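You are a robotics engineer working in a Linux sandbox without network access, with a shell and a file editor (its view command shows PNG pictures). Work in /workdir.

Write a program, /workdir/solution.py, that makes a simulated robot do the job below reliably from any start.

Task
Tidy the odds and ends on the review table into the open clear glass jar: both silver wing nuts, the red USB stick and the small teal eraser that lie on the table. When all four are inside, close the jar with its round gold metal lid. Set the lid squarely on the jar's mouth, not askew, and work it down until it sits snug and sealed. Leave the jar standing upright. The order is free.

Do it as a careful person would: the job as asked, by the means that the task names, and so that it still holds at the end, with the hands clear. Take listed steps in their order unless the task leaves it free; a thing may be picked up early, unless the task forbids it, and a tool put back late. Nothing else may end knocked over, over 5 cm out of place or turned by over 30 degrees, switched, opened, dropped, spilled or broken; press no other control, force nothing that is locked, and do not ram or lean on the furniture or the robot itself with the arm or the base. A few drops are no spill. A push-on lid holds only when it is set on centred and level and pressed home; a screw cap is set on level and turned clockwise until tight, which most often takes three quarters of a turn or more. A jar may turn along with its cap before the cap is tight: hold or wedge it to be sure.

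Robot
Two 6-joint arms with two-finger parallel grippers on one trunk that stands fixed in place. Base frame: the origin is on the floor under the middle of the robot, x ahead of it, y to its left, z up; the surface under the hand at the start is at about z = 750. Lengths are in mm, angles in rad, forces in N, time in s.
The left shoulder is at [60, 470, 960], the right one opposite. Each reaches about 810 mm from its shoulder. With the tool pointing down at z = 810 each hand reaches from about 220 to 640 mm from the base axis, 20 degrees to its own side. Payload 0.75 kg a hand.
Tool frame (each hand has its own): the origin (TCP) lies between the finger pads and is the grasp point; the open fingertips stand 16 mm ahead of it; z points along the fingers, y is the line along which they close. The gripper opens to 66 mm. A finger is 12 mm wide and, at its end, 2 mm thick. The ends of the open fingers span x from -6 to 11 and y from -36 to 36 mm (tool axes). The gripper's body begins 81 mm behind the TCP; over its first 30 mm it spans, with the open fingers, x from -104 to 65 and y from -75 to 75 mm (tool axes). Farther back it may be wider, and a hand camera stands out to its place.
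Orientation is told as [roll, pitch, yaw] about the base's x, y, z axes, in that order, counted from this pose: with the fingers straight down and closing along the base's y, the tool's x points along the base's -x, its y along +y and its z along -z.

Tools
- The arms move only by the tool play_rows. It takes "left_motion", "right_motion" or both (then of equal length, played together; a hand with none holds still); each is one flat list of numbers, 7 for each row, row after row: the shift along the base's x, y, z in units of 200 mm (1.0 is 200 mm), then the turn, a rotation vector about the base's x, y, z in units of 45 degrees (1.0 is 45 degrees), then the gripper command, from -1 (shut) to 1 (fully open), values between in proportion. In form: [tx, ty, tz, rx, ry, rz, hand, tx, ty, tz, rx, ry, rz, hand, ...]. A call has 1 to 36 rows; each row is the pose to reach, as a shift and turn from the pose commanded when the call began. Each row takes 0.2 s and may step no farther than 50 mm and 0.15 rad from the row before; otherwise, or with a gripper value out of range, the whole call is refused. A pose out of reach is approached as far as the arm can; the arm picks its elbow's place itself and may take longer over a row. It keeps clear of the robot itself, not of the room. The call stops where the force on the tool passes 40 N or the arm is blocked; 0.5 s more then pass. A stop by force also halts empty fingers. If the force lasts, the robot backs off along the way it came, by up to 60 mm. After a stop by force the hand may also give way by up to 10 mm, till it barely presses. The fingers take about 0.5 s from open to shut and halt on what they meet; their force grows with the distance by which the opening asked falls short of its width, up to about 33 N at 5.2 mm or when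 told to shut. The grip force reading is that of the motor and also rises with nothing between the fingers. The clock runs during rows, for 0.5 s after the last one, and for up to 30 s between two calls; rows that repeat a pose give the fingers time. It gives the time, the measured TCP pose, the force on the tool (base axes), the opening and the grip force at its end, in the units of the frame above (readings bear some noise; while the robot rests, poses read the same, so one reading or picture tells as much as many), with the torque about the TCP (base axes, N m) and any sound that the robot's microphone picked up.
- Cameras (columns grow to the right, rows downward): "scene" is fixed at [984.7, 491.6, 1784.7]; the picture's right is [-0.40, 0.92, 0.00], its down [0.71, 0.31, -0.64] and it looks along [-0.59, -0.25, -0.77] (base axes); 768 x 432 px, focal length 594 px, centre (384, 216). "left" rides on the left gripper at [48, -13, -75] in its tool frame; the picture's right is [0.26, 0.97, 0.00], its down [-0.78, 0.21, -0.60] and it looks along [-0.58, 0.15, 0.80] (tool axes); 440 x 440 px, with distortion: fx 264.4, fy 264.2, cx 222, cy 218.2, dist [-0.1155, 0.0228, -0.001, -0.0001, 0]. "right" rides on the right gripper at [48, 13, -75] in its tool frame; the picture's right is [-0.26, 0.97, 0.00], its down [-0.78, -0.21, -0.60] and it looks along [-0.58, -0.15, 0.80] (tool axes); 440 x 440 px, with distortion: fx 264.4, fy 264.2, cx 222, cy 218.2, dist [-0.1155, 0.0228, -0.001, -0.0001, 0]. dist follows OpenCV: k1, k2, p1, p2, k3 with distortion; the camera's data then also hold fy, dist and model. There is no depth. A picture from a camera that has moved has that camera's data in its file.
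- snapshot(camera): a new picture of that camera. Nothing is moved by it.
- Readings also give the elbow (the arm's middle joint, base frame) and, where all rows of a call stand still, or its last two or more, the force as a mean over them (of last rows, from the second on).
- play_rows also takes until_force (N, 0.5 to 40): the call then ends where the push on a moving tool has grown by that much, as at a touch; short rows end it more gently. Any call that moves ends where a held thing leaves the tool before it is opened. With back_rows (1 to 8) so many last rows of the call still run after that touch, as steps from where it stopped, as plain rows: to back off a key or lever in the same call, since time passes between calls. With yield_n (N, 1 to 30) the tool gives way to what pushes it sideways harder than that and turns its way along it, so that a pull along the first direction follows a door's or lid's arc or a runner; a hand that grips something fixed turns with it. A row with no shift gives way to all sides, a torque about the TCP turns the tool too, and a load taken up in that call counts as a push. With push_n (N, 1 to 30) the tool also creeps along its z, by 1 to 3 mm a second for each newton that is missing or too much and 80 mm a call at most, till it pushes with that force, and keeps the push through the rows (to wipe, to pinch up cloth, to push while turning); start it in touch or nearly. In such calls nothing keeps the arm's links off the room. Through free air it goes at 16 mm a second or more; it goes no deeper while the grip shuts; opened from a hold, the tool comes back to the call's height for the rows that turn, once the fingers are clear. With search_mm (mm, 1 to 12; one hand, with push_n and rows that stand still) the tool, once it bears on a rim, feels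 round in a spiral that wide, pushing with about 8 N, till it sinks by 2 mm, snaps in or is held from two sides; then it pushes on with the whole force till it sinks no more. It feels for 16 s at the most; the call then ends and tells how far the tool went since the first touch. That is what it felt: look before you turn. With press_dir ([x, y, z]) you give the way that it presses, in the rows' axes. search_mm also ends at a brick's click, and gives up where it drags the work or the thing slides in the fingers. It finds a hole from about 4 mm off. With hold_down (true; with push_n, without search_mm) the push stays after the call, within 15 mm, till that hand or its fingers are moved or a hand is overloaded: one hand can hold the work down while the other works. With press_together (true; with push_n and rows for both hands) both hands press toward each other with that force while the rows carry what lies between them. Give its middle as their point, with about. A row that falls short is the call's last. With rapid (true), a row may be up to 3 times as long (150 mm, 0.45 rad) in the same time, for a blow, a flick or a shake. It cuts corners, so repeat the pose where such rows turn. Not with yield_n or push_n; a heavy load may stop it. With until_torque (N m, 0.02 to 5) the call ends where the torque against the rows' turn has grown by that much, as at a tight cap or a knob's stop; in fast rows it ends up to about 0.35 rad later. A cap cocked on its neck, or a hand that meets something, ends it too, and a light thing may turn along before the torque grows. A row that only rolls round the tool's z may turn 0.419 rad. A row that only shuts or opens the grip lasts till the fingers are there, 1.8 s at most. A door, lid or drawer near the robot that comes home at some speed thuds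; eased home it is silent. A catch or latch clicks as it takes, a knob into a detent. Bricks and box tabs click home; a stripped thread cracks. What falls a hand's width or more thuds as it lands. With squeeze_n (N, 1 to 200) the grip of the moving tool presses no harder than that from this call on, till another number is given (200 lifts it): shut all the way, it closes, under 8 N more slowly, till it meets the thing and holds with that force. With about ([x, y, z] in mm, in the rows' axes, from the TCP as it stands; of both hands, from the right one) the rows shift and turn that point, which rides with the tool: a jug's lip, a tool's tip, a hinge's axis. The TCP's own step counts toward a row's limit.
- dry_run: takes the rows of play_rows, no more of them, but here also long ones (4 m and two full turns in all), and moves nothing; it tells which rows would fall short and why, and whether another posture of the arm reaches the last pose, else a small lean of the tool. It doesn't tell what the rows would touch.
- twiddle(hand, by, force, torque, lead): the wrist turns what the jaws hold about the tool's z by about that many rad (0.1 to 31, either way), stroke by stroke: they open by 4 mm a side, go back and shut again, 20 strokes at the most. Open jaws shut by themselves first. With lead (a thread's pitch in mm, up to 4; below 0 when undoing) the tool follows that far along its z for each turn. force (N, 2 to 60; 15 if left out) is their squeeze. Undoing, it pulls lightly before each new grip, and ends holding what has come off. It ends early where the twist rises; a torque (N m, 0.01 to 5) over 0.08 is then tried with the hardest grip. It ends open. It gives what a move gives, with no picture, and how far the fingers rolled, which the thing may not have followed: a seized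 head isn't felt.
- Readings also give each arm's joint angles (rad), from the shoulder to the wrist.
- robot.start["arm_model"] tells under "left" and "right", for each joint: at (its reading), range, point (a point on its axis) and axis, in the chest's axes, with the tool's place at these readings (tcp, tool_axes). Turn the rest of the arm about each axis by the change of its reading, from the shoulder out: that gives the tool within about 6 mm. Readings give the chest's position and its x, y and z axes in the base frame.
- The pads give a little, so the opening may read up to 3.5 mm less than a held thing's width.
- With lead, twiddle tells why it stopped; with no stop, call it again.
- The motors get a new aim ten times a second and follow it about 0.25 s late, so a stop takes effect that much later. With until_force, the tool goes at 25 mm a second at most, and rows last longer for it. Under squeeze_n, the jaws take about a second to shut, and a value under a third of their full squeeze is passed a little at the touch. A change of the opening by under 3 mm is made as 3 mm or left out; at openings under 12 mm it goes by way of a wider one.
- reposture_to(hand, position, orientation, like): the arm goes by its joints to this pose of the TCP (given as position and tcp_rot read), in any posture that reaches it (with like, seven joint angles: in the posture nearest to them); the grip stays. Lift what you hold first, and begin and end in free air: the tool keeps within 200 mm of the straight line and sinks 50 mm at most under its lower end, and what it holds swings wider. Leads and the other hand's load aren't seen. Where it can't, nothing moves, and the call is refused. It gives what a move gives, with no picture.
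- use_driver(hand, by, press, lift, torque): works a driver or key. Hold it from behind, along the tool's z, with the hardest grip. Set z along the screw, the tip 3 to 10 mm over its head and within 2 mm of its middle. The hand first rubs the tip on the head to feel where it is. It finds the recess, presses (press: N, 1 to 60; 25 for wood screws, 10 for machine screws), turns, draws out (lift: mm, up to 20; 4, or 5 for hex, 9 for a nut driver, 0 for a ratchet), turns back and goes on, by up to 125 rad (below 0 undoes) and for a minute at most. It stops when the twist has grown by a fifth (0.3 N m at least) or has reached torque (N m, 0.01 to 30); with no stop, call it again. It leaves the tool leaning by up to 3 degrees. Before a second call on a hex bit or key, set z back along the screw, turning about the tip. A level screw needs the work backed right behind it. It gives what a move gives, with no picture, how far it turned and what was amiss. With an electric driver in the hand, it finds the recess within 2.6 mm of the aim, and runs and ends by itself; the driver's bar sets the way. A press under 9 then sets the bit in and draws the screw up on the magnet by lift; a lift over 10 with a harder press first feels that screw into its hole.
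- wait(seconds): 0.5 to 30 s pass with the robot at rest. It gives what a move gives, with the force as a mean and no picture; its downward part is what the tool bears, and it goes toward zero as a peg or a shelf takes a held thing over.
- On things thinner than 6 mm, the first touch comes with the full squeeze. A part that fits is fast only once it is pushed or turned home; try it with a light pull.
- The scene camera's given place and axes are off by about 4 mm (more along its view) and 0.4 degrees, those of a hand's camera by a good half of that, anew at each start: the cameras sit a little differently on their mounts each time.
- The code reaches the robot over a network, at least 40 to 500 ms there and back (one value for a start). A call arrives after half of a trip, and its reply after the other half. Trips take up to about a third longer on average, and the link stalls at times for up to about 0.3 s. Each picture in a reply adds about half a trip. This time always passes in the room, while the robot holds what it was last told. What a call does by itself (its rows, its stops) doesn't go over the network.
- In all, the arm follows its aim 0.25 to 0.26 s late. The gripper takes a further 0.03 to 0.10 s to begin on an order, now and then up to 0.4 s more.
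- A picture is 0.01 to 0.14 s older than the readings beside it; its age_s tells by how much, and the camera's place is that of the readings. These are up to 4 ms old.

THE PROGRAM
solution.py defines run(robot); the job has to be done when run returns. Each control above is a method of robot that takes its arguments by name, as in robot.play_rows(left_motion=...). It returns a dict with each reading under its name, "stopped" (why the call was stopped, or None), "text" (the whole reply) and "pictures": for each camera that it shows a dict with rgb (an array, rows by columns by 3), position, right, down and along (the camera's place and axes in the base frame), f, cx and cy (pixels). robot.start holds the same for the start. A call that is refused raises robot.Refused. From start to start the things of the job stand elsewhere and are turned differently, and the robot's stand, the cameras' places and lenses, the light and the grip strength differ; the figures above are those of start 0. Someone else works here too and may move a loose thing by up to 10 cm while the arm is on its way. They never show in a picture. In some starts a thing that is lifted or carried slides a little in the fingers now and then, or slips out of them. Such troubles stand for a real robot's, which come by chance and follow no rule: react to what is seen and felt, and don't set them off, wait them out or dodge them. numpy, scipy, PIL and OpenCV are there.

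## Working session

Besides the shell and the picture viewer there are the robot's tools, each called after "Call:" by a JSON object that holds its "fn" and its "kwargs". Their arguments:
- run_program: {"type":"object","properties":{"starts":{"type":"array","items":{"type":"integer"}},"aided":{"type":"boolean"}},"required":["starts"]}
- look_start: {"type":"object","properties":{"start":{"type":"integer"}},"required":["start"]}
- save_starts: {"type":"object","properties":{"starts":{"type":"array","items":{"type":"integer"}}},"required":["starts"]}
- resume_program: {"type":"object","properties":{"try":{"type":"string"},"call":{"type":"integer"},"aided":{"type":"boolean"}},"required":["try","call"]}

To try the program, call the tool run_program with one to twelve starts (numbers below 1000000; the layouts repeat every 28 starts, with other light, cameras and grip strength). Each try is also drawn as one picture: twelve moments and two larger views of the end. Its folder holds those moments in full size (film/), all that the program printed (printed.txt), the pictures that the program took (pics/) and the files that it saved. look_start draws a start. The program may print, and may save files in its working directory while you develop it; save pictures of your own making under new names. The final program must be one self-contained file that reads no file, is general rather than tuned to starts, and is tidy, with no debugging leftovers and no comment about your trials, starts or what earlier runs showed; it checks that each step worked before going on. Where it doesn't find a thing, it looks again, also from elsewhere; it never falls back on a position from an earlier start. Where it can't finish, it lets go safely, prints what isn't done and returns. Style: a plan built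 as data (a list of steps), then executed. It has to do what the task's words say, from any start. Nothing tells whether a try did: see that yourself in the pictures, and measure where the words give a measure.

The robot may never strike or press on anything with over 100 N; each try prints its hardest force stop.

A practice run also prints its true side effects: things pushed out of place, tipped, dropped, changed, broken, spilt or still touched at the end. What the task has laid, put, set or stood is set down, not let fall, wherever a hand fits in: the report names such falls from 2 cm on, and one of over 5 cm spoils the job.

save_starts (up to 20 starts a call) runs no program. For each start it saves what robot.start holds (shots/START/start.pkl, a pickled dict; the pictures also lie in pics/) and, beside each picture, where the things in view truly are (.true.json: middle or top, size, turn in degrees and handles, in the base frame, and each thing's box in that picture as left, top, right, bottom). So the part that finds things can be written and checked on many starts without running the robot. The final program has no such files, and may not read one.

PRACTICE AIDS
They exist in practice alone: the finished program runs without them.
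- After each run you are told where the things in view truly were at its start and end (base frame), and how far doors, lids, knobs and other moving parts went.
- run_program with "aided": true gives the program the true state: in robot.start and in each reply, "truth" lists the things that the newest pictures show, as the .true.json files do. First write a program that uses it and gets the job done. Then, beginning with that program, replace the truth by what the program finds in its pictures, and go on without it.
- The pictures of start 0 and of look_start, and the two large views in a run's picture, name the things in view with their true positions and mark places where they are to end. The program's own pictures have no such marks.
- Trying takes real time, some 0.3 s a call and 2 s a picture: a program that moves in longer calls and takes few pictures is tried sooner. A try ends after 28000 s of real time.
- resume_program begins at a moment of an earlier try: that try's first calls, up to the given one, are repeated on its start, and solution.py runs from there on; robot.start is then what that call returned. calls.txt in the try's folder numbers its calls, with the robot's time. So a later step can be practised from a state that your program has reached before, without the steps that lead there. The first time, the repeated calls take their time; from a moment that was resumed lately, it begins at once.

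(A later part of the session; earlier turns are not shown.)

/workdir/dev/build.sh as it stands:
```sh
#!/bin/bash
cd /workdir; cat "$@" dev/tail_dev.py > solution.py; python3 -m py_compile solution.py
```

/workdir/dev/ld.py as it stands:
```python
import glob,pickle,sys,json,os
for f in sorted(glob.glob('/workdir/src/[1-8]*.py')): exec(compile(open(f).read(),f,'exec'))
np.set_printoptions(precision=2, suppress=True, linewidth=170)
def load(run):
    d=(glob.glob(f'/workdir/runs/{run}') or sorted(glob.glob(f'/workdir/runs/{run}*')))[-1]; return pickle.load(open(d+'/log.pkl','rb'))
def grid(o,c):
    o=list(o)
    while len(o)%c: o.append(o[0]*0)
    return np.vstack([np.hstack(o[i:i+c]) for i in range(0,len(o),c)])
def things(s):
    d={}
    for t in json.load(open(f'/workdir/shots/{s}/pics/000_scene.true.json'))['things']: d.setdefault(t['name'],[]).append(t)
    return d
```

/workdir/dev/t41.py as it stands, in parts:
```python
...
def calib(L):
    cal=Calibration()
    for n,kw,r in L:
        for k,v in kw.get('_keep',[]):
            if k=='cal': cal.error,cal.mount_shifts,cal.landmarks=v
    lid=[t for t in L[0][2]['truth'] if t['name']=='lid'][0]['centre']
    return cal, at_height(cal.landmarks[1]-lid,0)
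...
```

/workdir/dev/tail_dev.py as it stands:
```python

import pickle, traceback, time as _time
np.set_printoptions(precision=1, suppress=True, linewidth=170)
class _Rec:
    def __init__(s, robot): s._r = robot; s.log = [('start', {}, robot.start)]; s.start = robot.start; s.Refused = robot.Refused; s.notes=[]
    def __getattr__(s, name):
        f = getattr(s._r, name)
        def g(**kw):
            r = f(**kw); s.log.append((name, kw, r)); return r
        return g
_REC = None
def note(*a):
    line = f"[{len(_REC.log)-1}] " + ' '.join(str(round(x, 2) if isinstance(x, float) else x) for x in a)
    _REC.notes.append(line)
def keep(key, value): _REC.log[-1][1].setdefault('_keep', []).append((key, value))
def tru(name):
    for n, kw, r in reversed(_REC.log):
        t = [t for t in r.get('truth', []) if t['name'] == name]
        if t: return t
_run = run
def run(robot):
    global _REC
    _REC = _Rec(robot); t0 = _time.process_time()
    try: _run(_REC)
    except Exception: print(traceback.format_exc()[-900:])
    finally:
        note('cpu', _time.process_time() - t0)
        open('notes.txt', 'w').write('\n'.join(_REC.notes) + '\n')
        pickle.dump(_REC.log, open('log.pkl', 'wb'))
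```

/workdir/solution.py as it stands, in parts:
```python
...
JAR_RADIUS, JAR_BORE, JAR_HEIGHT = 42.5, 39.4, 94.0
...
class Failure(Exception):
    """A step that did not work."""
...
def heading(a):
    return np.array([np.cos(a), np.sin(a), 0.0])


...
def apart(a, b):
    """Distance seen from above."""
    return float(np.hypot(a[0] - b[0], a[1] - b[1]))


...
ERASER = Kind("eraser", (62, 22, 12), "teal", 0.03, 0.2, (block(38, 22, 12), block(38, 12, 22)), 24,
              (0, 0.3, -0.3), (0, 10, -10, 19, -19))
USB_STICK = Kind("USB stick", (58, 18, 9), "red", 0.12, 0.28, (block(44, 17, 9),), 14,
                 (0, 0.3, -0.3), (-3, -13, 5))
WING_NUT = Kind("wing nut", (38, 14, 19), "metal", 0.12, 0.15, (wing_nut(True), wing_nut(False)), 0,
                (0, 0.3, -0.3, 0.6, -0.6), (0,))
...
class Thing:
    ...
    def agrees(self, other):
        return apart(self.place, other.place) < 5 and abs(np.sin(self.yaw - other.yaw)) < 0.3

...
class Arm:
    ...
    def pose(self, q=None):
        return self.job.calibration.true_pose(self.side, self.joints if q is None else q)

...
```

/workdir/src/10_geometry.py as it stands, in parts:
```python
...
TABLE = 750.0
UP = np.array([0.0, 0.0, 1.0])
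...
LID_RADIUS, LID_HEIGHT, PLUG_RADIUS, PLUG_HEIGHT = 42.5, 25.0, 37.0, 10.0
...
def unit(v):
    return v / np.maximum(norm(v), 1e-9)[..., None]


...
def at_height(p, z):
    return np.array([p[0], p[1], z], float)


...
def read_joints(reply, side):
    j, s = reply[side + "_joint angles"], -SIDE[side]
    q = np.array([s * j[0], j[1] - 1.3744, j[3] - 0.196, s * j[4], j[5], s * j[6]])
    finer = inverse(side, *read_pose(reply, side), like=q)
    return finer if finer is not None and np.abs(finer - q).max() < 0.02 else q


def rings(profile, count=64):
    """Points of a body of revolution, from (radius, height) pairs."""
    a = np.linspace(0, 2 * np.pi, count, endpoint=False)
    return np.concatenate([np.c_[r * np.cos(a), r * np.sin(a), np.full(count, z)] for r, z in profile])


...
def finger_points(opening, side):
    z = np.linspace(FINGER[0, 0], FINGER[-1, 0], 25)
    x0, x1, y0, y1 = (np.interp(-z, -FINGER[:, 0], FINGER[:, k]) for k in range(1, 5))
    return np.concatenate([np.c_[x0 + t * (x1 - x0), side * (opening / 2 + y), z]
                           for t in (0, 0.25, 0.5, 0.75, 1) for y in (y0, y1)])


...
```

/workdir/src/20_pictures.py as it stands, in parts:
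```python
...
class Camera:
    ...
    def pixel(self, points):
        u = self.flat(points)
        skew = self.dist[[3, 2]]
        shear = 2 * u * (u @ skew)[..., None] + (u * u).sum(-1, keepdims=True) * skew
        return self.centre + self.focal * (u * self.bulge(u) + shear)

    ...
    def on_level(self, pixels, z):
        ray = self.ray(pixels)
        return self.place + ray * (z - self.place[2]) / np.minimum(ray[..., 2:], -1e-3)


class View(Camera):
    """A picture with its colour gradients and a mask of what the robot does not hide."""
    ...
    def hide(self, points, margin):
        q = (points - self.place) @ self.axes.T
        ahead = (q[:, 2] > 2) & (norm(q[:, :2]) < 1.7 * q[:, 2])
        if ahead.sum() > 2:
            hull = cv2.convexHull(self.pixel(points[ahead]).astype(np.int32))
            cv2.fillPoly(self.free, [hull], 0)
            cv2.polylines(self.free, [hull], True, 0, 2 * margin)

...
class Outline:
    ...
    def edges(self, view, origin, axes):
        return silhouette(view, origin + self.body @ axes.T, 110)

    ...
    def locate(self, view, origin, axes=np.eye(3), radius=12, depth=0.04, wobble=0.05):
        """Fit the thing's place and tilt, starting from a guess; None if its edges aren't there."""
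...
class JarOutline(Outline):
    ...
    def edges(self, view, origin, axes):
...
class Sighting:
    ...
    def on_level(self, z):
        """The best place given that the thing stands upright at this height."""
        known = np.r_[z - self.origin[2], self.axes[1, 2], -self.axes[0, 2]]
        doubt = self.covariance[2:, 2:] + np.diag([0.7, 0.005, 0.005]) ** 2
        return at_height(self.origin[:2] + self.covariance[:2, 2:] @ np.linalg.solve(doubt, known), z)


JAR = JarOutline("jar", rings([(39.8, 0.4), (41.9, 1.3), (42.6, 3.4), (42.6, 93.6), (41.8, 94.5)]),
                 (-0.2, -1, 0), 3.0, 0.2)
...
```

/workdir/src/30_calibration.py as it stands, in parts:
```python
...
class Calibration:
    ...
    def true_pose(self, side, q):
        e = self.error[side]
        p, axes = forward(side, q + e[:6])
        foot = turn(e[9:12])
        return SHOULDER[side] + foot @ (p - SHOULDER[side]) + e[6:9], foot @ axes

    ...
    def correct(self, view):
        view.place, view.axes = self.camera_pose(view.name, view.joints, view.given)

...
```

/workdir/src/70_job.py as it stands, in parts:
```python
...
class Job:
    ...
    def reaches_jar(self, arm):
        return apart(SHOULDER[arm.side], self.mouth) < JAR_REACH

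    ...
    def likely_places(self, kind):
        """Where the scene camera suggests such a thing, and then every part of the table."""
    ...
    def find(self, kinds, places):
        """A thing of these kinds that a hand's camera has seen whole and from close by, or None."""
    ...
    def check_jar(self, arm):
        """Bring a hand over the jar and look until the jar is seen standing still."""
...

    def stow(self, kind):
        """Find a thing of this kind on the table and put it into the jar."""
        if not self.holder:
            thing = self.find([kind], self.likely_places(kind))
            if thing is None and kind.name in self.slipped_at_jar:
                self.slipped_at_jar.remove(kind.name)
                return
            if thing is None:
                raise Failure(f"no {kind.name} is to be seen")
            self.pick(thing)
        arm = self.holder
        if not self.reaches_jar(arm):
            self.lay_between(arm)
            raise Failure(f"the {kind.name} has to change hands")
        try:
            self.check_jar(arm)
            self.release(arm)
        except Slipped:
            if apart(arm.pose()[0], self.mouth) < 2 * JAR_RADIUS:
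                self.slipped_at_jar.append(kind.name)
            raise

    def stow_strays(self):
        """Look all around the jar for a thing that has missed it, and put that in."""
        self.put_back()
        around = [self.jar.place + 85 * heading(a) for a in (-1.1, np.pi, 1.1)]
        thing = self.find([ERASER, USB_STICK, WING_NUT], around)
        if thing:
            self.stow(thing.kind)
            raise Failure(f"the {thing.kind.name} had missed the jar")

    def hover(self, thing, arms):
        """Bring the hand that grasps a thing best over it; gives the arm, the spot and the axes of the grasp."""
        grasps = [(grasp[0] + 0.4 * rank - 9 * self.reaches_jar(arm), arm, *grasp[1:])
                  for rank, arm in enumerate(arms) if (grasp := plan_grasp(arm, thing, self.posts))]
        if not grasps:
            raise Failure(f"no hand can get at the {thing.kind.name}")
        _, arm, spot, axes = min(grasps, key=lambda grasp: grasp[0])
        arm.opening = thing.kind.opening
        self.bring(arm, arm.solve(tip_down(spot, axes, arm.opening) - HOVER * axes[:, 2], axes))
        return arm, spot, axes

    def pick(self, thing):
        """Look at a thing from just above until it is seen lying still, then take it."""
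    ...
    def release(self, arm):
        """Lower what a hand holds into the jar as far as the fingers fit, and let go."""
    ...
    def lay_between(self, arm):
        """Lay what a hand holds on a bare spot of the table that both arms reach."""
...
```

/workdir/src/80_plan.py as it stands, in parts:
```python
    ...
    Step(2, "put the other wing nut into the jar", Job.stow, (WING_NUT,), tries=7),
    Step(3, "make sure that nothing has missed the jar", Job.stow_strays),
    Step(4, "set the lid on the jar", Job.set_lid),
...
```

```bash
cd /workdir; cat src/30_calibration.py; cat dev/sum.py; cat dev/x7.py; ls; ls runs 2>/dev/null | tail -20
```

```text
# ---------------------------------------------------------------- calibration

class Calibration:
    """The errors of the arms and cameras, fitted to sightings of things that stand still.

    An arm has six joint offsets, a shift and a turn of its foot, and a turn of its camera.
    The scene camera has a shift and a turn. A landmark is an upright thing at a known height.
    """
    ARM_SPREAD = np.r_[np.radians([0.8, 0.6, 0.7, 3, 2, 2]), 6, 6, 4, np.radians([0.15] * 3 + [0.15] * 3)]
    SPREAD = {"left": ARM_SPREAD, "right": ARM_SPREAD, "scene": np.r_[4, 4, 5, np.radians([0.3] * 3)]}

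    def __init__(self):
        self.error = {name: np.zeros_like(spread) for name, spread in self.SPREAD.items()}
        self.mount_shifts = {side: [] for side in SIDE}
        self.landmarks, self.sightings = [], []

    def true_pose(self, side, q):
        e = self.error[side]
        p, axes = forward(side, q + e[:6])
        foot = turn(e[9:12])
        return SHOULDER[side] + foot @ (p - SHOULDER[side]) + e[6:9], foot @ axes

    def joints_for(self, side, p, axes, like=None):
        """The joint readings at which the tool truly has this pose; None if it is out of reach."""
        e = self.error[side]
        back = turn(-e[9:12])
        q = inverse(side, SHOULDER[side] + back @ (p - e[6:9] - SHOULDER[side]), back @ axes, like)
        if q is None or (q - e[:6] < JOINT_LIMITS[:, 0]).any() or (q - e[:6] > JOINT_LIMITS[:, 1]).any():
            return None
        return q - e[:6]

    def mount_shift(self, side):
        return np.median(self.mount_shifts[side], axis=0) if self.mount_shifts[side] else np.zeros(3)

    def camera_pose(self, name, joints, given):
        e, (place, axes) = self.error[name], given
        if name == "scene":
            return place + e[:3], axes @ turn(-e[3:])
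        (p0, axes0), (p1, axes1) = forward(name, joints), self.true_pose(name, joints)
        return (p1 + axes1 @ ((place - p0) @ axes0 + self.mount_shift(name)),
                axes @ axes0 @ turn(-e[12:]) @ axes1.T)

    def correct(self, view):
        view.place, view.axes = self.camera_pose(view.name, view.joints, view.given)

    def measure_mount(self, side, picture):
        """Find from the open fingers in a picture where the camera really sits on the hand."""
        if len(self.mount_shifts[side]) == 4:
            return
        view = View(picture, side)
        view.place, view.axes = CAMERA_MOUNT[side]
        seen = FINGERS.locate(view, np.zeros(3), radius=24, depth=0.08, wobble=0.001)
        if seen and seen.share > 0.8:
            self.mount_shifts[side].append(-seen.origin)

    def landmark(self, place):
        self.landmarks.append(np.array(place, float))
        return len(self.landmarks) - 1

    def add(self, seen, landmark):
        ray = seen.origin - seen.assumed[0]
        distance = norm(ray)
        covariance = seen.covariance + np.diag([0.4 + 0.001 * distance] * 3 + [0.008] * 2) ** 2
        covariance[:3, :3] += np.outer(ray, ray) * (3e-5 * distance) ** 2
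        self.sightings.append((seen, landmark, np.linalg.inv(np.linalg.cholesky(covariance))))

    def misfits(self):
        rows = []
        for seen, landmark, weight in self.sightings:
            place, axes = self.camera_pose(seen.camera, seen.joints, seen.given)
            change = seen.assumed[1].T @ axes
            origin = seen.assumed[0] + change @ (self.landmarks[landmark] - place)
            lean = change[:, 2] - seen.axes[:, 2]
            rows.append(weight @ np.r_[origin - seen.origin, -lean[1], lean[0]])
        return np.array(rows)

    def is_sound(self):
        """Whether each arm has enough sightings that the fit explains."""
        good = [seen.camera for (seen, _, _), misfit in zip(self.sightings, norm(self.misfits())) if misfit < 4]
        return all(good.count(side) >= 6 for side in SIDE)

    def solve(self):
        """Fit all errors and landmarks; sightings that disagree with the rest count for little."""
        def unpack(x):
            for name, spread in self.SPREAD.items():
                self.error[name], x = x[:len(spread)] * spread, x[len(spread):]
            self.landmarks = [at_height(xy, old[2]) for xy, old in zip(x.reshape(-1, 2), self.landmarks)]

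        def residuals(x):
            unpack(x)
            return np.r_[self.misfits().ravel(), x[:len(errors)], (x[len(errors):] - places) / 50]

        errors = np.concatenate([self.error[name] / spread for name, spread in self.SPREAD.items()])
        places = np.ravel([p[:2] for p in self.landmarks])
        x = np.r_[errors, places]
        for scales in ((20, 10, 5, 4), (4, 3, 3)):
            r = residuals(x)
            jacobian = np.array([residuals(x + 1e-3 * e) - r for e in np.eye(len(x))]).T / 1e-3
            n = 5 * len(self.sightings)
            for scale in scales:
                weight = np.ones(len(r))
                weight[:n] = np.repeat(1 / np.hypot(1, norm(r[:n].reshape(-1, 5)) / scale), 5)
                x = x - np.linalg.lstsq(jacobian * weight[:, None], r * weight, rcond=None)[0]
                r = residuals(x)


from ld import *
import re
for d in sorted(glob.glob(f'/workdir/runs/{sys.argv[1]}*')):
    if not os.path.exists(d+'/notes.txt'): print(d,'no notes'); continue
    print('#',os.path.basename(d))
    for l in open(d+'/notes.txt'):
        if re.search(sys.argv[2],l): print('  ',re.sub(r' +',' ',l.replace('array','').rstrip())[:int(sys.argv[3]) if len(sys.argv)>3 else 150])
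def probe(self):
    arm, p, axes, ahead = self.plan_lid()
    arm.opening, lid = OPEN, at_height(self.timer.place, TIMER_TOP)
    self.bring(arm, arm.solve(p - LID_STANDOFF * ahead, axes))
    seen = self.see_lid(arm, [(lid, UP)])
    p, arm.opening = p + seen.origin - lid + 4 * UP, LID_HEIGHT + 20
    arm.reach(p - 24 * ahead, axes)
    arm.line(p, axes, step=5)
    for d in range(0, 14, 2):
        arm.line(p + d * ahead, axes, step=3)
        P, A = arm.pose(); tip = P + A @ (TIP - [0, np.sign(A[2,1]) * arm.width / 2, 0])
        note('probe', apart(tip, seen.origin), tip[2], [t['centre'] for t in tru('kitchen timer') + tru('lid')])
    arm.line(p - 40 * ahead, axes, step=5)
PLAN[:] = [PLAN[0], Step(2, 'probe', probe)]
__pycache__
dev
pics
runs
shots
solution.py
src
start0
truth_list.txt
012_start34
012_start38
012_start42
013_start45
013_start46
013_start47
013_start48
014_start46
014_start48
014_start49
014_start50
015_start50
016_start51
016_start52
016_start53
016_start54
016_start55
016_start56
016_start57
016_start58
```

```bash
cd /workdir; python3 - <<'EOF'
import re
p='src/70_job.py'; s=open(p).read()
a=s.index('    def stow(self, kind):'); b=s.index('    def hover(self, thing, arms):')
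s=s[:a]+'''    def stow(self, kind):
        """Find a thing of this kind on the table and put it into the jar."""
        if not self.holder:
            thing = self.find([kind], self.likely_places(kind))
            if thing is None and kind.name in self.slipped_at_jar:
                self.slipped_at_jar.remove(kind.name)
                return
            if thing is None:
                raise Failure(f"no {kind.name} is to be seen")
            self.pick(thing)
        self.deliver(self.holder)

    def stow_strays(self):
        """Look all around the jar for things that have missed it, and put those in."""
        if self.holder:
            self.deliver(self.holder)
        for direction in (-1.1, np.pi, 1.1):
            glimpse = self.find([ERASER, USB_STICK, WING_NUT], [self.jar.place + 85 * heading(direction)])
            thing = glimpse and self.find([glimpse.kind], [glimpse.place])
            if thing and thing.agrees(glimpse):
                self.pick(thing)
                self.deliver(self.holder)
                raise Failure(f"the {thing.kind.name} had missed the jar, so it looks once more")

    def deliver(self, arm):
        """Put what a hand holds into the jar."""
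        name = arm.held.name
        if not self.reaches_jar(arm):
            self.lay_between(arm)
            raise Failure(f"the {name} has to change hands")
        try:
            self.check_jar(arm)
            self.release(arm)
        except Slipped:
            if apart(arm.pose()[0], self.mouth) < 2 * JAR_RADIUS:
                self.slipped_at_jar.append(name)
            raise

'''+s[b:]
open(p,'w').write(s)
p='src/80_plan.py'; s=open(p).read()
s=s.replace('Job.stow_strays),','Job.stow_strays, tries=6),')
open(p,'w').write(s)
EOF
dev/build.sh src/[1-8]*.py; wc -l solution.py; df -h /workdir | tail -1; du -sh runs
```

```text
1639 solution.py
/dev/vda        252G  3.3G   78G   4% /
1.7G	runs
```

Call:
{"fn": "run_program", "kwargs": {"starts": [53,56,59,60], "aided": true}}

```text
start 53: the program ran to its end; ended at 394 s after 175 calls; force stops 0; side effects: none; picture: runs/017_start53/film.png
truly, at the start (base frame, mm): wing nut middle [515.0, 178.0, 760.0], turned -4.0 degrees; glass storage jar middle [438.0, 9.0, 797.0], turned -147.0 degrees; wing nut middle [409.0, 164.0, 760.0], turned -82.0 degrees; usb stick middle [358.0, 249.0, 754.0], turned -140.0 degrees; eraser middle [434.0, -257.0, 756.0], turned 123.0 degrees; lid middle [520.0, -220.0, 825.0], turned -90.0 degrees; dial middle [520.0, -220.0, 798.0], turned to 0.0 degrees (shut 0.0, open 355.0); kitchen timer middle [520.0, -220.0, 767.0], turned -90.0 degrees
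truly, at the end (base frame, mm): wing nut middle [450.0, 3.0, 777.0], turned -57.0 degrees; glass storage jar middle [438.0, 9.0, 797.0], turned -147.0 degrees; wing nut middle [456.0, 20.0, 770.0], turned 147.0 degrees; usb stick middle [446.0, -7.0, 764.0], turned -149.0 degrees; eraser middle [430.0, 14.0, 761.0], turned -129.0 degrees; dial middle [520.0, -220.0, 798.0], turned to 0.0 degrees (shut 0.0, open 355.0); kitchen timer middle [520.0, -220.0, 767.0], turned -90.0 degrees
truly, parts that move: dial turns from 0 (shut) to 355 (open) degrees: 0 at the start, 0 to 0 on the way, 0 at the end; calliper slider slides from 0 (shut) to 145 (open) mm: 12 at the start, 12 to 12 on the way, 12 at the end; ink pad lid turns from 0 (shut) to 150 (open) degrees: -0 at the start, -0 to -0 on the way, -0 at the end; torch button slides from 0 (shut) to 2 (open) mm: -0 at the start, -0 to -0 on the way, -0 at the end; tare button slides from 0 (shut) to 2 (open) mm: -0 at the start, -0 to -0 on the way, -0 at the end; scale power button slides from 0 (shut) to 2 (open) mm: -0 at the start, -0 to -0 on the way, -0 at the end; small carton lid turns from 0 (shut) to 150 (open) degrees: -0 at the start, -0 to -0 on the way, -0 at the end
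The jar is filled and sealed.

start 56: the program ran to its end; ended at 390 s after 174 calls; force stops 0; side effects: none; picture: runs/017_start56/film.png
truly, at the start (base frame, mm): wing nut middle [597.0, 141.0, 760.0], turned -36.0 degrees; glass storage jar middle [457.0, 31.0, 797.0], turned 167.0 degrees; wing nut middle [350.0, 55.0, 760.0], turned 138.0 degrees; usb stick middle [414.0, 349.0, 754.0], turned 152.0 degrees; eraser middle [495.0, -413.0, 756.0], turned -5.0 degrees; lid middle [520.0, -170.0, 825.0], turned -90.0 degrees; dial middle [520.0, -170.0, 798.0], turned to 0.0 degrees (shut 0.0, open 355.0); kitchen timer middle [520.0, -170.0, 767.0], turned -90.0 degrees; tare button middle [694.0, 204.0, 768.0], slid to -0.0 (shut 0.0, open 2.0); calliper slider middle [683.0, 106.0, 757.0], slid to 12.0 (shut 0.0, open 145.0); scale power button middle [694.0, 296.0, 768.0], slid to -0.0 (shut 0.0, open 2.0); digital calliper middle [674.0, 49.0, 754.0], turned -90.0 degrees; padlock middle [690.0, -150.0, 757.0], turned -70.0 degrees
truly, at the end (base frame, mm): wing nut middle [452.0, 52.0, 764.0], turned 67.0 degrees; glass storage jar middle [457.0, 31.0, 797.0], turned 167.0 degrees; wing nut middle [469.0, 20.0, 785.0], turned 132.0 degrees; usb stick middle [472.0, 35.0, 771.0], turned 92.0 degrees; eraser middle [461.0, 26.0, 761.0], turned 46.0 degrees; dial middle [520.0, -170.0, 798.0], turned to 0.0 degrees (shut 0.0, open 355.0)
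truly, parts that move: dial turns from 0 (shut) to 355 (open) degrees: 0 at the start, 0 to 0 on the way, 0 at the end; tare button slides from 0 (shut) to 2 (open) mm: -0 at the start, -0 to -0 on the way, -0 at the end; calliper slider slides from 0 (shut) to 145 (open) mm: 12 at the start, 12 to 12 on the way, 12 at the end; scale power button slides from 0 (shut) to 2 (open) mm: -0 at the start, -0 to -0 on the way, -0 at the end; torch button slides from 0 (shut) to 2 (open) mm: -0 at the start, -0 to -0 on the way, -0 at the end; ink pad lid turns from 0 (shut) to 150 (open) degrees: -0 at the start, -0 to -0 on the way, -0 at the end; small carton lid turns from 0 (shut) to 150 (open) degrees: -0 at the start, -0 to -0 on the way, -0 at the end
The jar is filled and sealed.

start 59: the program ran to its end; ended at 385 s after 196 calls; force stops 0; side effects: none; picture: runs/017_start59/film.png
truly, at the start (base frame, mm): wing nut middle [451.0, 167.0, 760.0], turned -40.0 degrees; glass storage jar middle [341.0, 7.0, 797.0], turned -32.0 degrees; wing nut middle [462.0, 241.0, 760.0], turned 102.0 degrees; usb stick middle [354.0, 345.0, 754.0], turned -73.0 degrees; eraser middle [392.0, -350.0, 756.0], turned -3.0 degrees; lid middle [470.0, -120.0, 825.0], turned -90.0 degrees; dial middle [470.0, -120.0, 798.0], turned to 0.0 degrees (shut 0.0, open 355.0); kitchen timer middle [470.0, -120.0, 767.0], turned -90.0 degrees
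truly, at the end (base frame, mm): wing nut middle [342.0, 2.0, 776.0], turned -59.0 degrees; glass storage jar middle [341.0, 7.0, 797.0], turned -32.0 degrees; wing nut middle [340.0, 2.0, 786.0], turned 90.0 degrees; usb stick middle [323.0, 6.0, 770.0], turned -94.0 degrees; eraser middle [346.0, 4.0, 761.0], turned 38.0 degrees; rubber stamp middle [630.0, -380.0, 785.0], turned -90.0 degrees; dial middle [470.0, -120.0, 798.0], turned to 0.0 degrees (shut 0.0, open 355.0)
truly, parts that move: dial turns from 0 (shut) to 355 (open) degrees: 0 at the start, 0 to 0 on the way, 0 at the end; calliper slider slides from 0 (shut) to 145 (open) mm: 12 at the start, 12 to 12 on the way, 12 at the end; ink pad lid turns from 0 (shut) to 150 (open) degrees: -0 at the start, -0 to -0 on the way, -0 at the end; torch button slides from 0 (shut) to 2 (open) mm: -0 at the start, -0 to -0 on the way, -0 at the end; tare button slides from 0 (shut) to 2 (open) mm: -0 at the start, -0 to -0 on the way, -0 at the end; scale power button slides from 0 (shut) to 2 (open) mm: -0 at the start, -0 to -0 on the way, -0 at the end; small carton lid turns from 0 (shut) to 150 (open) degrees: -0 at the start, -0 to -0 on the way, -0 at the end
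Trying to put the eraser into the jar: the eraser is no longer where it was.
Trying to square the lid in the jar's mouth: the lid isn't on the jar.
Trying to square the lid in the jar's mouth: the lid isn't on the jar.
Trying to square the lid in the jar's mouth: the lid isn't on the jar.
Trying to square the lid in the jar's mouth: the lid isn't on the jar.
Trying to square the lid in the jar's mouth: the lid isn't on the jar.
Not done: square the lid in the jar's mouth; press the lid home.

start 60: the program ran to its end; ended at 381 s after 169 calls; force stops 0; side effects: none; picture: runs/017_start60/film.png
truly, at the start (base frame, mm): wing nut middle [447.0, 113.0, 760.0], turned -176.0 degrees; glass storage jar middle [348.0, -85.0, 797.0], turned 112.0 degrees; wing nut middle [356.0, 96.0, 760.0], turned 142.0 degrees; usb stick middle [365.0, 330.0, 754.0], turned 46.0 degrees; eraser middle [496.0, -246.0, 756.0], turned -151.0 degrees; lid middle [470.0, -170.0, 825.0], turned -90.0 degrees; dial middle [470.0, -170.0, 798.0], turned to 0.0 degrees (shut 0.0, open 355.0); kitchen timer middle [470.0, -170.0, 767.0], turned -90.0 degrees; padlock middle [640.0, -150.0, 757.0], turned -70.0 degrees; index card middle [625.0, -280.0, 751.0], turned -87.0 degrees; rubber stamp middle [630.0, -430.0, 785.0], turned -90.0 degrees
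truly, at the end (base frame, mm): wing nut middle [358.0, -99.0, 776.0], turned 113.0 degrees; glass storage jar middle [349.0, -83.0, 797.0], turned 112.0 degrees; wing nut middle [345.0, -102.0, 763.0], turned 110.0 degrees; usb stick middle [361.0, -82.0, 769.0], turned -36.0 degrees; eraser middle [345.0, -75.0, 761.0], turned -140.0 degrees; dial middle [470.0, -170.0, 798.0], turned to 0.0 degrees (shut 0.0, open 355.0); lid middle [349.0, -83.0, 847.0], turned -70.0 degrees; rubber stamp middle [630.0, -430.0, 785.0], turned -90.0 degrees; kitchen timer middle [470.0, -170.0, 767.0], turned -90.0 degrees
truly, parts that move: dial turns from 0 (shut) to 355 (open) degrees: 0 at the start, 0 to 0 on the way, 0 at the end; ink pad lid turns from 0 (shut) to 150 (open) degrees: -0 at the start, -0 to -0 on the way, -0 at the end; torch button slides from 0 (shut) to 2 (open) mm: -0 at the start, -0 to -0 on the way, -0 at the end; calliper slider slides from 0 (shut) to 145 (open) mm: 12 at the start, 12 to 12 on the way, 12 at the end; tare button slides from 0 (shut) to 2 (open) mm: -0 at the start, -0 to -0 on the way, -0 at the end; scale power button slides from 0 (shut) to 2 (open) mm: -0 at the start, -0 to -0 on the way, -0 at the end; small carton lid turns from 0 (shut) to 150 (open) degrees: -0 at the start, -0 to -0 on the way, -0 at the end
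The jar is filled and sealed.
```

```bash
cd /workdir/dev; python3 sum.py 017_start59 '.' 190 | tail -45; cat t41.py; cat show.py
```

```text
   [82] == put one wing nut into the jar
   [84] scene wing nut [(([449.9, 171.1]), 0.76, 0.99), (([459.8, 245.3]), 0.75, 0.97), (([634.8, -5.9]), 0.72, 0.79)]
   [86] near wing nut [449.9 171.1] [(([456.9, 242.8]), 102, 0.87, 0.25, 0.14, 1, 1), (([446.4, 170.5]), 312, 0.83, 0.29, 0.12, 1, 1), (([591. , 209.5]), 198, 0.77, 0.29, 0.5, 0, 0)]
   [89] near wing nut [446.4 170.5] [(([445.5, 169.5]), 318, 0.87, 0.27, 0.14, 1, 1), (([456.8, 242.6]), 102, 0.85, 0.25, 0.12, 1, 1)]
   [97] grip left True [-0.9 -1.1 -1. ] 11.5 bank 0.0
   [100] jar [ 0.1 -0.2 0. ] left 1.0 0.79
   [107] release [-3.4 1.8 -3.5] 11.5 [ -1.2 -1.9 -32.3]
   [109] == put the other wing nut into the jar
   [111] scene wing nut [(([459.8, 245.3]), 0.75, 0.97), (([635.5, -5.1]), 0.73, 0.78), (([ 298.6, -450.9]), 0.63, 0.69)]
   [113] near wing nut [459.8 245.3] [(([456.2, 243. ]), 282, 0.86, 0.25, 0.15, 1, 1)]
   [116] near wing nut [456.2 243. ] [(([456.7, 243.3]), 99, 0.8, 0.3, 0.19, 1, 1)]
   [124] grip left True [ 0.5 0.2 -0.2] 11.8 bank 0.0
   [127] jar [ 0.1 -0.1 0. ] left 1.0 0.77
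   [130] release [-1.8 -0.5 -0.2] 11.5 [ 0.6 -4.5 -29.1]
   [132] == make sure that nothing has missed the jar
   [135] near eraser [375.1 -67.3] []
   [138] near eraser [251.6 8.4] []
   [140] near eraser [375.1 84.2] []
   [140] == set the lid on the jar
   [142] jar [-0.3 0.1 0. ] left 0.99 1.0
   [146] lid right [-0.4 -0.8 1.2] [0. 0. 0.] 0.98 0.7 1.0
   [153] lid in [-1.5 -3.1 -4.1] 44.8 [107.3 94.8 81.4 123.6 98.1 106.6]
   [154] lid grip [-1. -2.7 -4. ] 24.4
   [156] lid right [1.3 3.2 2.8] [-0.6 0.1 0. ] 0.86 0.55 0.88
   [156] hold [ 4.1 -8.2 48.6] [ 0.7 99.2 -12.8]
   [159] jar moved [324.9 -5.9 750. ] 0.4116239 0.6
   [160] lid right [0.5 4.3 2.4] [-11.5 7.1 -0. ] 0.94 0.56 0.87
   [160] hold [ 4.2 -7.8 48.8] [ 0.4 99.2 -13. ]
   [166] lid right [0.8 4.1 2.7] [-11.2 6.5 -0. ] 0.92 0.55 0.87
   [166] hold [ 3.9 -7.5 48.7] [ 0.6 99.2 -12.8]
   [171] lid down [ 0.5 -2.3 0.6] 24.4
   [174] == square the lid in the jar's mouth
   [180] !! the lid isn't on the jar
   [180] == square the lid in the jar's mouth
   [184] !! the lid isn't on the jar
   [184] == square the lid in the jar's mouth
   [188] !! the lid isn't on the jar
   [188] == square the lid in the jar's mouth
   [192] !! the lid isn't on the jar
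   [192] == square the lid in the jar's mouth
   [196] !! the lid isn't on the jar
   [196] == set down what is held
   [196] == set down what is held
   [196] == take the hands clear
   [196] cpu 35.78
from ld import *
import re
def calib(L):
    cal=Calibration()
    for n,kw,r in L:
        for k,v in kw.get('_keep',[]):
            if k=='cal': cal.error,cal.mount_shifts,cal.landmarks=v
    lid=[t for t in L[0][2]['truth'] if t['name']=='lid'][0]['centre']
    return cal, at_height(cal.landmarks[1]-lid,0)
if __name__=='__main__':
  for d in sorted(glob.glob(f'/workdir/runs/{sys.argv[1]}*')):
    run=os.path.basename(d); L=load(run); cal,off=calib(L)
    N=open(d+'/notes.txt').read()
    a=int(re.findall(r'\[(\d+)\] lid grip',N)[-1]); b=int(re.findall(r'\[(\d+)\] lid down',N)[-1]); side=re.findall(r'\] lid (left|right)',N)[0]
    print('#',run,off)
    for i in range(a-1,b+4):
        n,kw,r=L[i]
        if 'time' not in r: continue
        if i>a+1 and i<b-1 and not (L[i+1][0]=='snapshot'): continue
        p,A=cal.true_pose(side,read_joints(r,side))
        t=[t for t in r.get('truth',[]) if t['name']=='lid']; j=[t for t in r.get('truth',[]) if t['name']=='glass storage jar']
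        if not t: continue
        t=t[0]; c=np.array(t['centre'])+off; ah=unit(at_height(A[:,2],0))
        s=f"{i} mid in tool {np.round((c-p)@A,1)} tilt {t.get('tilt')} w {r[side+'_width']} lean {np.degrees(np.arccos(-A[2,2])):.0f}"
        if j and i>=b-1: e=np.array(t['centre'])-j[0]['centre']; s+=f" | lid-jar ahead {e@ah:.1f} side {e@np.cross(UP,ah):.1f} z {t['centre'][2]} jar {j[0]['centre']} {j[0].get('tilt')} F {r[side+'_force']}"
        print(s)
import sys
from ld import *
# show.py run cols scale idx...
L=load(sys.argv[1]);o=[];sc=float(sys.argv[3])
for i in map(int,sys.argv[4:]):
    for h,pic in L[i][2]['pictures'].items():
        if i==0 and h!='scene': continue
        im=pic['rgb'][...,::-1]
        im=im[::-1,::-1] if h!='scene' else cv2.copyMakeBorder(im[:,164:604],0,8,0,0,0)
        im=cv2.resize(im,None,fx=sc,fy=sc,interpolation=cv2.INTER_CUBIC if sc>1 else cv2.INTER_AREA);cv2.putText(im,f'{i} {h}',(4,14),0,.5,(0,255,255));o.append(im)
cv2.imwrite('/workdir/pics/a.png',grid(o,int(sys.argv[2])))
```

View /workdir/runs/017_start59/film.png

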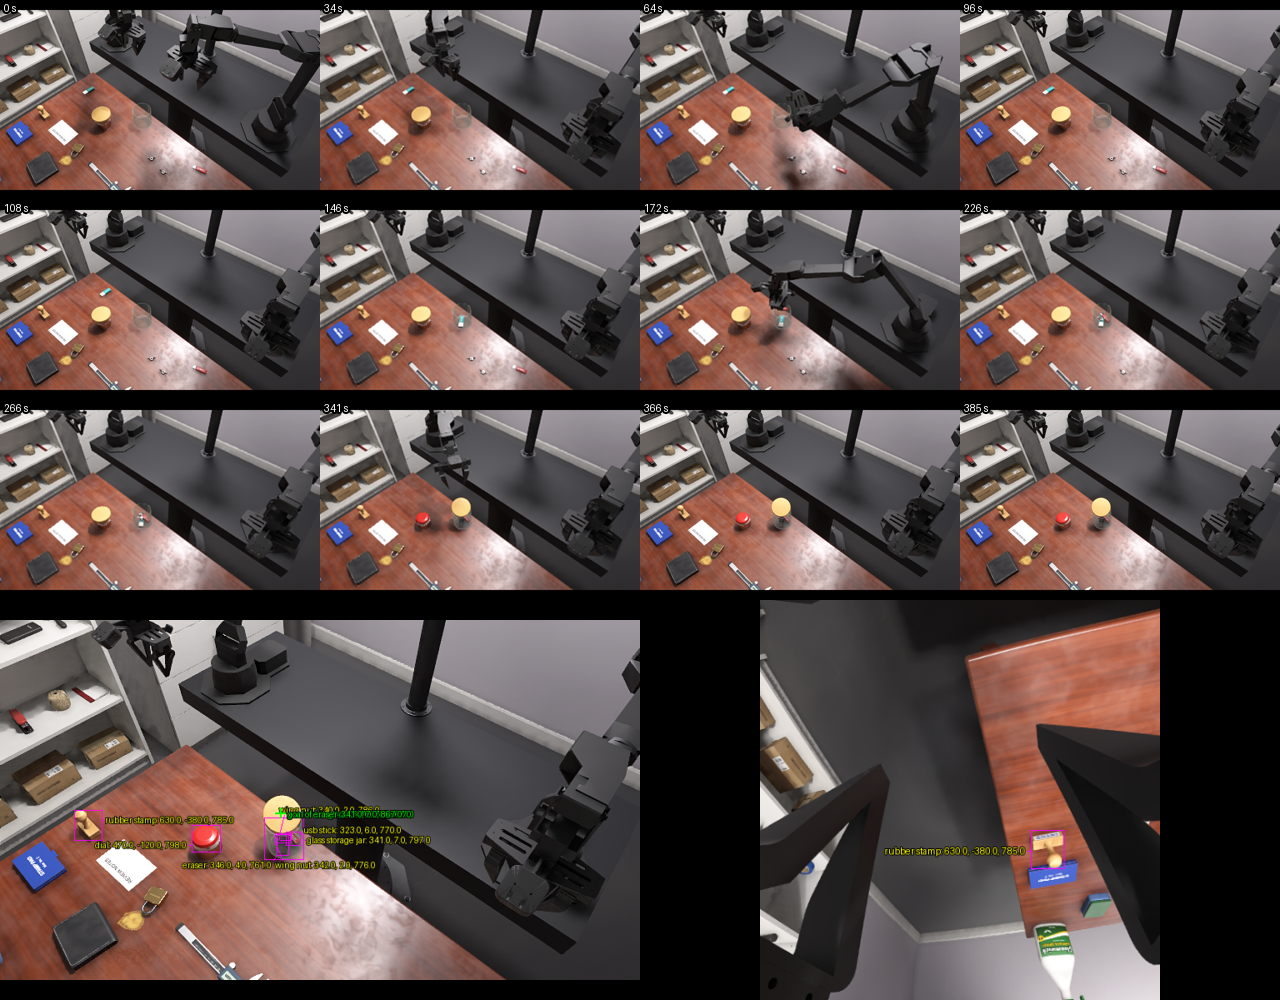

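```bash
cd /workdir/dev; cat ld.py; python3 - <<'EOF'
from ld import *
L=load('017_start59')
for i in range(154,182):
    n,kw,r=L[i]; print(i,n,kw.get('camera'),[ (t['name'],t['centre'],t.get('tilt')) for t in r.get('truth',[]) if t['name'] in('lid','glass storage jar')] if n=='snapshot' else '')
EOF
python3 show.py 017_start59 3 1.2 159 165 177
```

```text
import glob,pickle,sys,json,os
for f in sorted(glob.glob('/workdir/src/[1-8]*.py')): exec(compile(open(f).read(),f,'exec'))
np.set_printoptions(precision=2, suppress=True, linewidth=170)
def load(run):
    d=(glob.glob(f'/workdir/runs/{run}') or sorted(glob.glob(f'/workdir/runs/{run}*')))[-1]; return pickle.load(open(d+'/log.pkl','rb'))
def grid(o,c):
    o=list(o)
    while len(o)%c: o.append(o[0]*0)
    return np.vstack([np.hstack(o[i:i+c]) for i in range(0,len(o),c)])
def things(s):
    d={}
    for t in json.load(open(f'/workdir/shots/{s}/pics/000_scene.true.json'))['things']: d.setdefault(t['name'],[]).append(t)
    return d
154 play_rows None 
155 play_rows None 
156 snapshot right [('glass storage jar', [341.0, 7.0, 797.0], 0), ('lid', [472.0, -118.0, 887.0], 1)]
157 play_rows None 
158 play_rows None 
159 snapshot scene [('glass storage jar', [341.0, 7.0, 797.0], 0), ('lid', [343.0, 8.0, 878.0], 14)]
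160 snapshot right [('glass storage jar', [341.0, 7.0, 797.0], 0), ('lid', [344.0, 9.0, 878.0], 14)]
161 play_rows None 
162 play_rows None 
163 play_rows None 
164 play_rows None 
165 snapshot scene [('glass storage jar', [341.0, 7.0, 797.0], 0), ('lid', [331.0, -4.0, 879.0], 13)]
166 snapshot right [('glass storage jar', [341.0, 7.0, 797.0], 0), ('lid', [331.0, -4.0, 879.0], 13)]
167 play_rows None 
168 play_rows None 
169 play_rows None 
170 play_rows None 
171 play_rows None 
172 play_rows None 
173 play_rows None 
174 play_rows None 
175 play_rows None 
176 reposture_to None 
177 play_rows None 
178 snapshot right [('glass storage jar', [341.0, 7.0, 797.0], 0), ('lid', [336.0, 0.0, 854.0], 29)]
179 play_rows None 
180 snapshot scene [('glass storage jar', [341.0, 7.0, 797.0], 0)]
181 play_rows None 
```

```bash
cd /workdir/dev; python3 - <<'EOF'
from ld import *
L=load('017_start59')
o=[]
for i in (159,165,180):
    im=L[i][2]['pictures']['scene']['rgb'][...,::-1]
    o.append(cv2.resize(im[190:310,280:400],(440,440),interpolation=cv2.INTER_CUBIC))
for i in (160,166,178):
    o.append(np.ascontiguousarray(L[i][2]['pictures']['right']['rgb'][::-1,::-1,::-1]))
cv2.imwrite('/workdir/pics/a.png',grid(o,3))
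EOF
```

```text
(no output)
```

View /workdir/pics/a.png

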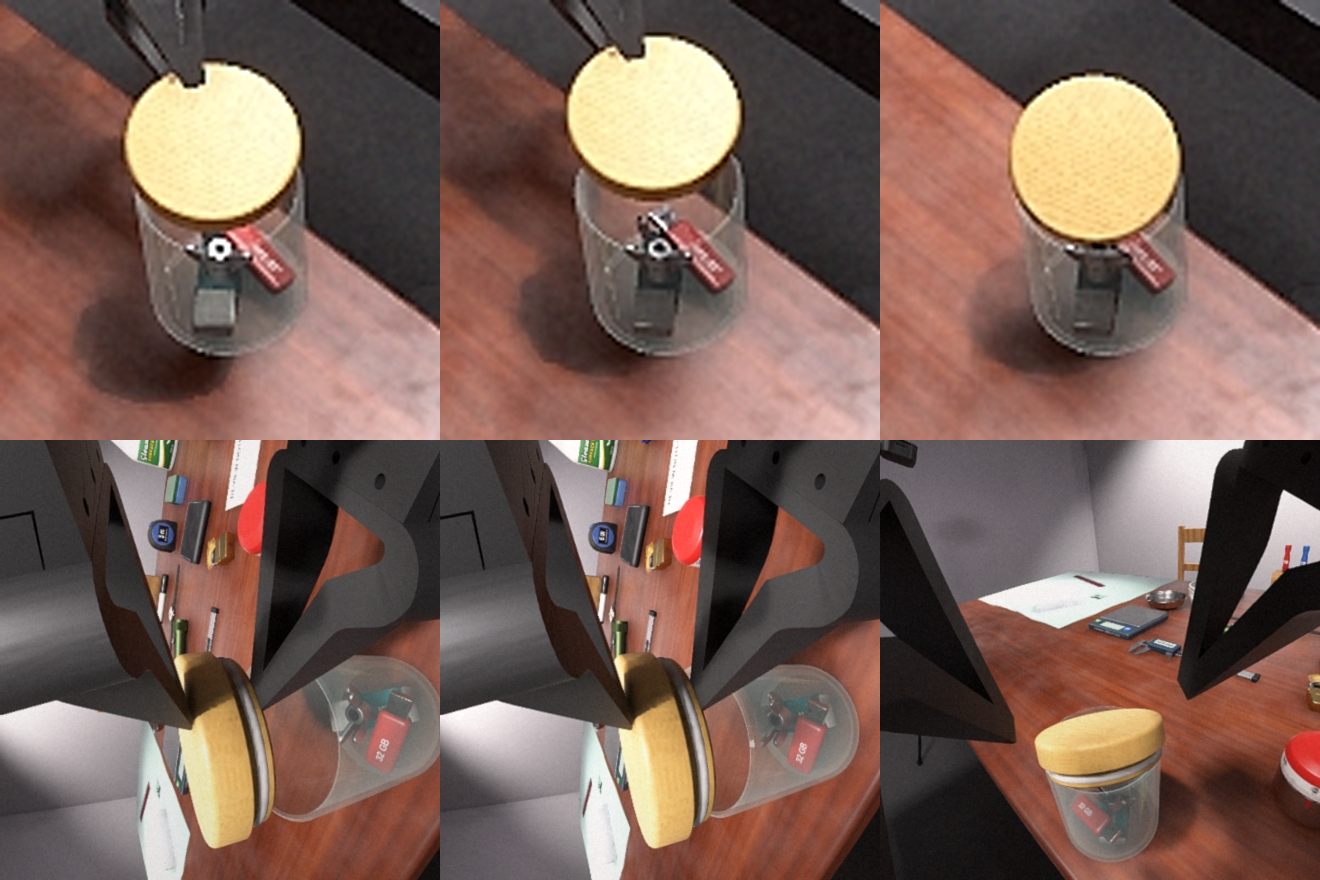

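```bash
cd /workdir/dev; cat > t56.py <<'EOF'
from ld import *
from t41 import calib
import re
out=[]
for d in sorted(glob.glob(f'/workdir/runs/{sys.argv[1]}*')):
    run=os.path.basename(d); N=open(d+'/notes.txt').read()
    holds=re.findall(r'\[(\d+)\] hold \[(.*?)\] \[(.*?)\]',N)
    if not holds: continue
    L=load(run); cal,off=calib(L)
    for i,o,u in holds[1:]:
        i=int(i); n,kw,r=L[i]; side=kw['camera']; rr=[x[2] for x in L[:i+1] if 'time' in x[2]][-1]
        q=read_joints(rr,side); view=View(r['pictures'][side],side,q); cal.correct(view)
        p,A=cal.true_pose(side,q)
        for s in (1,-1): view.hide(p+finger_points(rr[side+'_width'],s)@A.T,6)
        o=np.array(o.split(),float); u=unit(np.array(u.split(),float))
        body = rings([(PLUG_RADIUS, 0), (LID_RADIUS, PLUG_HEIGHT), (LID_RADIUS, LID_HEIGHT)], 16)
        pts=o+body@np.array([[1,0,0],np.cross(u,[1,0,0]),u])
        view.hide(p+pts@A.T,6)
        j=[t for t in r['truth'] if t['name']=='glass storage jar']
        if not j: print(run,i,'no jar in truth'); continue
        jar=at_height(np.array(j[0]['centre'])+off,TABLE)
        seen=JAR.locate(view,jar+[3,-4,0],radius=24)
        ah=unit(at_height(A[:,2],0))
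        if seen:
            e=seen.on_level(TABLE)-jar
            print(run,i,side,int(np.sign(u[1])),f'err ahead {e@ah:.1f} side {e@np.cross(UP,ah):.1f} dz {seen.origin[2]-TABLE:.1f} share {seen.share:.2f} score {seen.score:.2f} sight {seen.in_sight:.2f}')
        else: print(run,i,side,int(np.sign(u[1])),'none')
        im=view.rgb[...,::-1].copy(); im[view.free==0]//=2
        P,_=JAR.edges(view,jar,np.eye(3))
        for x,y in view.pixel(P): cv2.circle(im,(int(x+.5),int(y+.5)),1,(0,255,0),-1)
        out.append(cv2.resize(im[::-1,::-1],(300,300),interpolation=cv2.INTER_AREA))
cv2.imwrite('/workdir/pics/a.png',grid(out[:20],5))
EOF
python3 t56.py '01[4-7]'
```

```text
014_start46 47 right 1 err ahead 4.5 side 0.8 dz -0.7 share 1.00 score 0.33 sight 0.35
014_start46 51 right 1 err ahead 4.7 side 0.8 dz -1.5 share 1.00 score 0.35 sight 0.38
014_start48 48 right 1 err ahead -0.7 side 0.3 dz -0.3 share 0.96 score 0.31 sight 0.33
014_start48 53 right 1 err ahead 0.7 side 0.5 dz 0.2 share 1.00 score 0.33 sight 0.34
014_start48 57 right 1 err ahead 0.5 side 0.4 dz 0.1 share 0.97 score 0.39 sight 0.42
014_start48 61 right 1 err ahead 5.2 side 0.4 dz -1.1 share 1.00 score 0.33 sight 0.36
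014_start48 65 right 1 err ahead 5.1 side 0.2 dz -1.3 share 0.96 score 0.34 sight 0.37
014_start48 69 right 1 err ahead 4.9 side 0.4 dz -1.6 share 0.96 score 0.32 sight 0.34
014_start49 50 right 1 err ahead 5.4 side -0.8 dz -0.6 share 1.00 score 0.33 sight 0.34
014_start49 54 right 1 err ahead 5.4 side -0.5 dz -0.8 share 1.00 score 0.33 sight 0.36
014_start50 57 right 1 err ahead -0.1 side 0.6 dz -0.1 share 1.00 score 0.32 sight 0.31
014_start50 65 right 1 err ahead 0.4 side 0.8 dz -1.4 share 1.00 score 0.32 sight 0.32
016_start51 140 right 1 err ahead 4.4 side 0.1 dz -1.9 share 0.96 score 0.33 sight 0.41
016_start51 145 right 1 err ahead 0.2 side 0.4 dz 0.2 share 0.98 score 0.37 sight 0.44
016_start51 151 right 1 err ahead 4.7 side 0.1 dz -1.9 share 0.93 score 0.35 sight 0.42
016_start51 156 right 1 err ahead 0.5 side 0.6 dz 0.0 share 0.98 score 0.37 sight 0.43
016_start52 149 right 1 err ahead -0.8 side -0.1 dz -0.3 share 1.00 score 0.32 sight 0.35
016_start54 134 right 1 err ahead 5.0 side -0.5 dz -1.1 share 0.96 score 0.34 sight 0.39
016_start54 139 right 1 err ahead 0.6 side -0.4 dz 1.1 share 1.00 score 0.36 sight 0.40
016_start54 144 right 1 err ahead 0.7 side -0.3 dz 0.9 share 1.00 score 0.35 sight 0.37
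016_start54 148 right 1 err ahead 0.6 side -0.5 dz 1.0 share 1.00 score 0.36 sight 0.41
016_start55 145 right 1 err ahead 0.6 side -0.5 dz 0.5 share 1.00 score 0.35 sight 0.38
016_start57 170 right 1 err ahead 4.8 side 0.0 dz -1.5 share 1.00 score 0.31 sight 0.36
016_start58 145 right 1 err ahead -0.6 side 0.2 dz 0.5 share 0.95 score 0.34 sight 0.42
017_start53 147 right 1 err ahead 0.7 side -0.3 dz 0.6 share 0.95 score 0.34 sight 0.39
017_start56 138 right 1 err ahead -1.2 side 0.1 dz -0.6 share 0.96 score 0.34 sight 0.41
017_start56 147 right 1 err ahead -1.1 side 0.1 dz -1.1 share 0.98 score 0.32 sight 0.38
017_start56 151 right 1 err ahead -1.0 side 0.3 dz -0.9 share 0.96 score 0.34 sight 0.41
017_start59 160 right 1 err ahead 0.4 side -0.2 dz 0.5 share 1.00 score 0.35 sight 0.45
017_start59 166 right 1 err ahead 0.4 side -0.4 dz 0.9 share 1.00 score 0.43 sight 0.51
017_start60 150 right 1 err ahead 1.2 side -0.1 dz 0.1 share 1.00 score 0.37 sight 0.41
```

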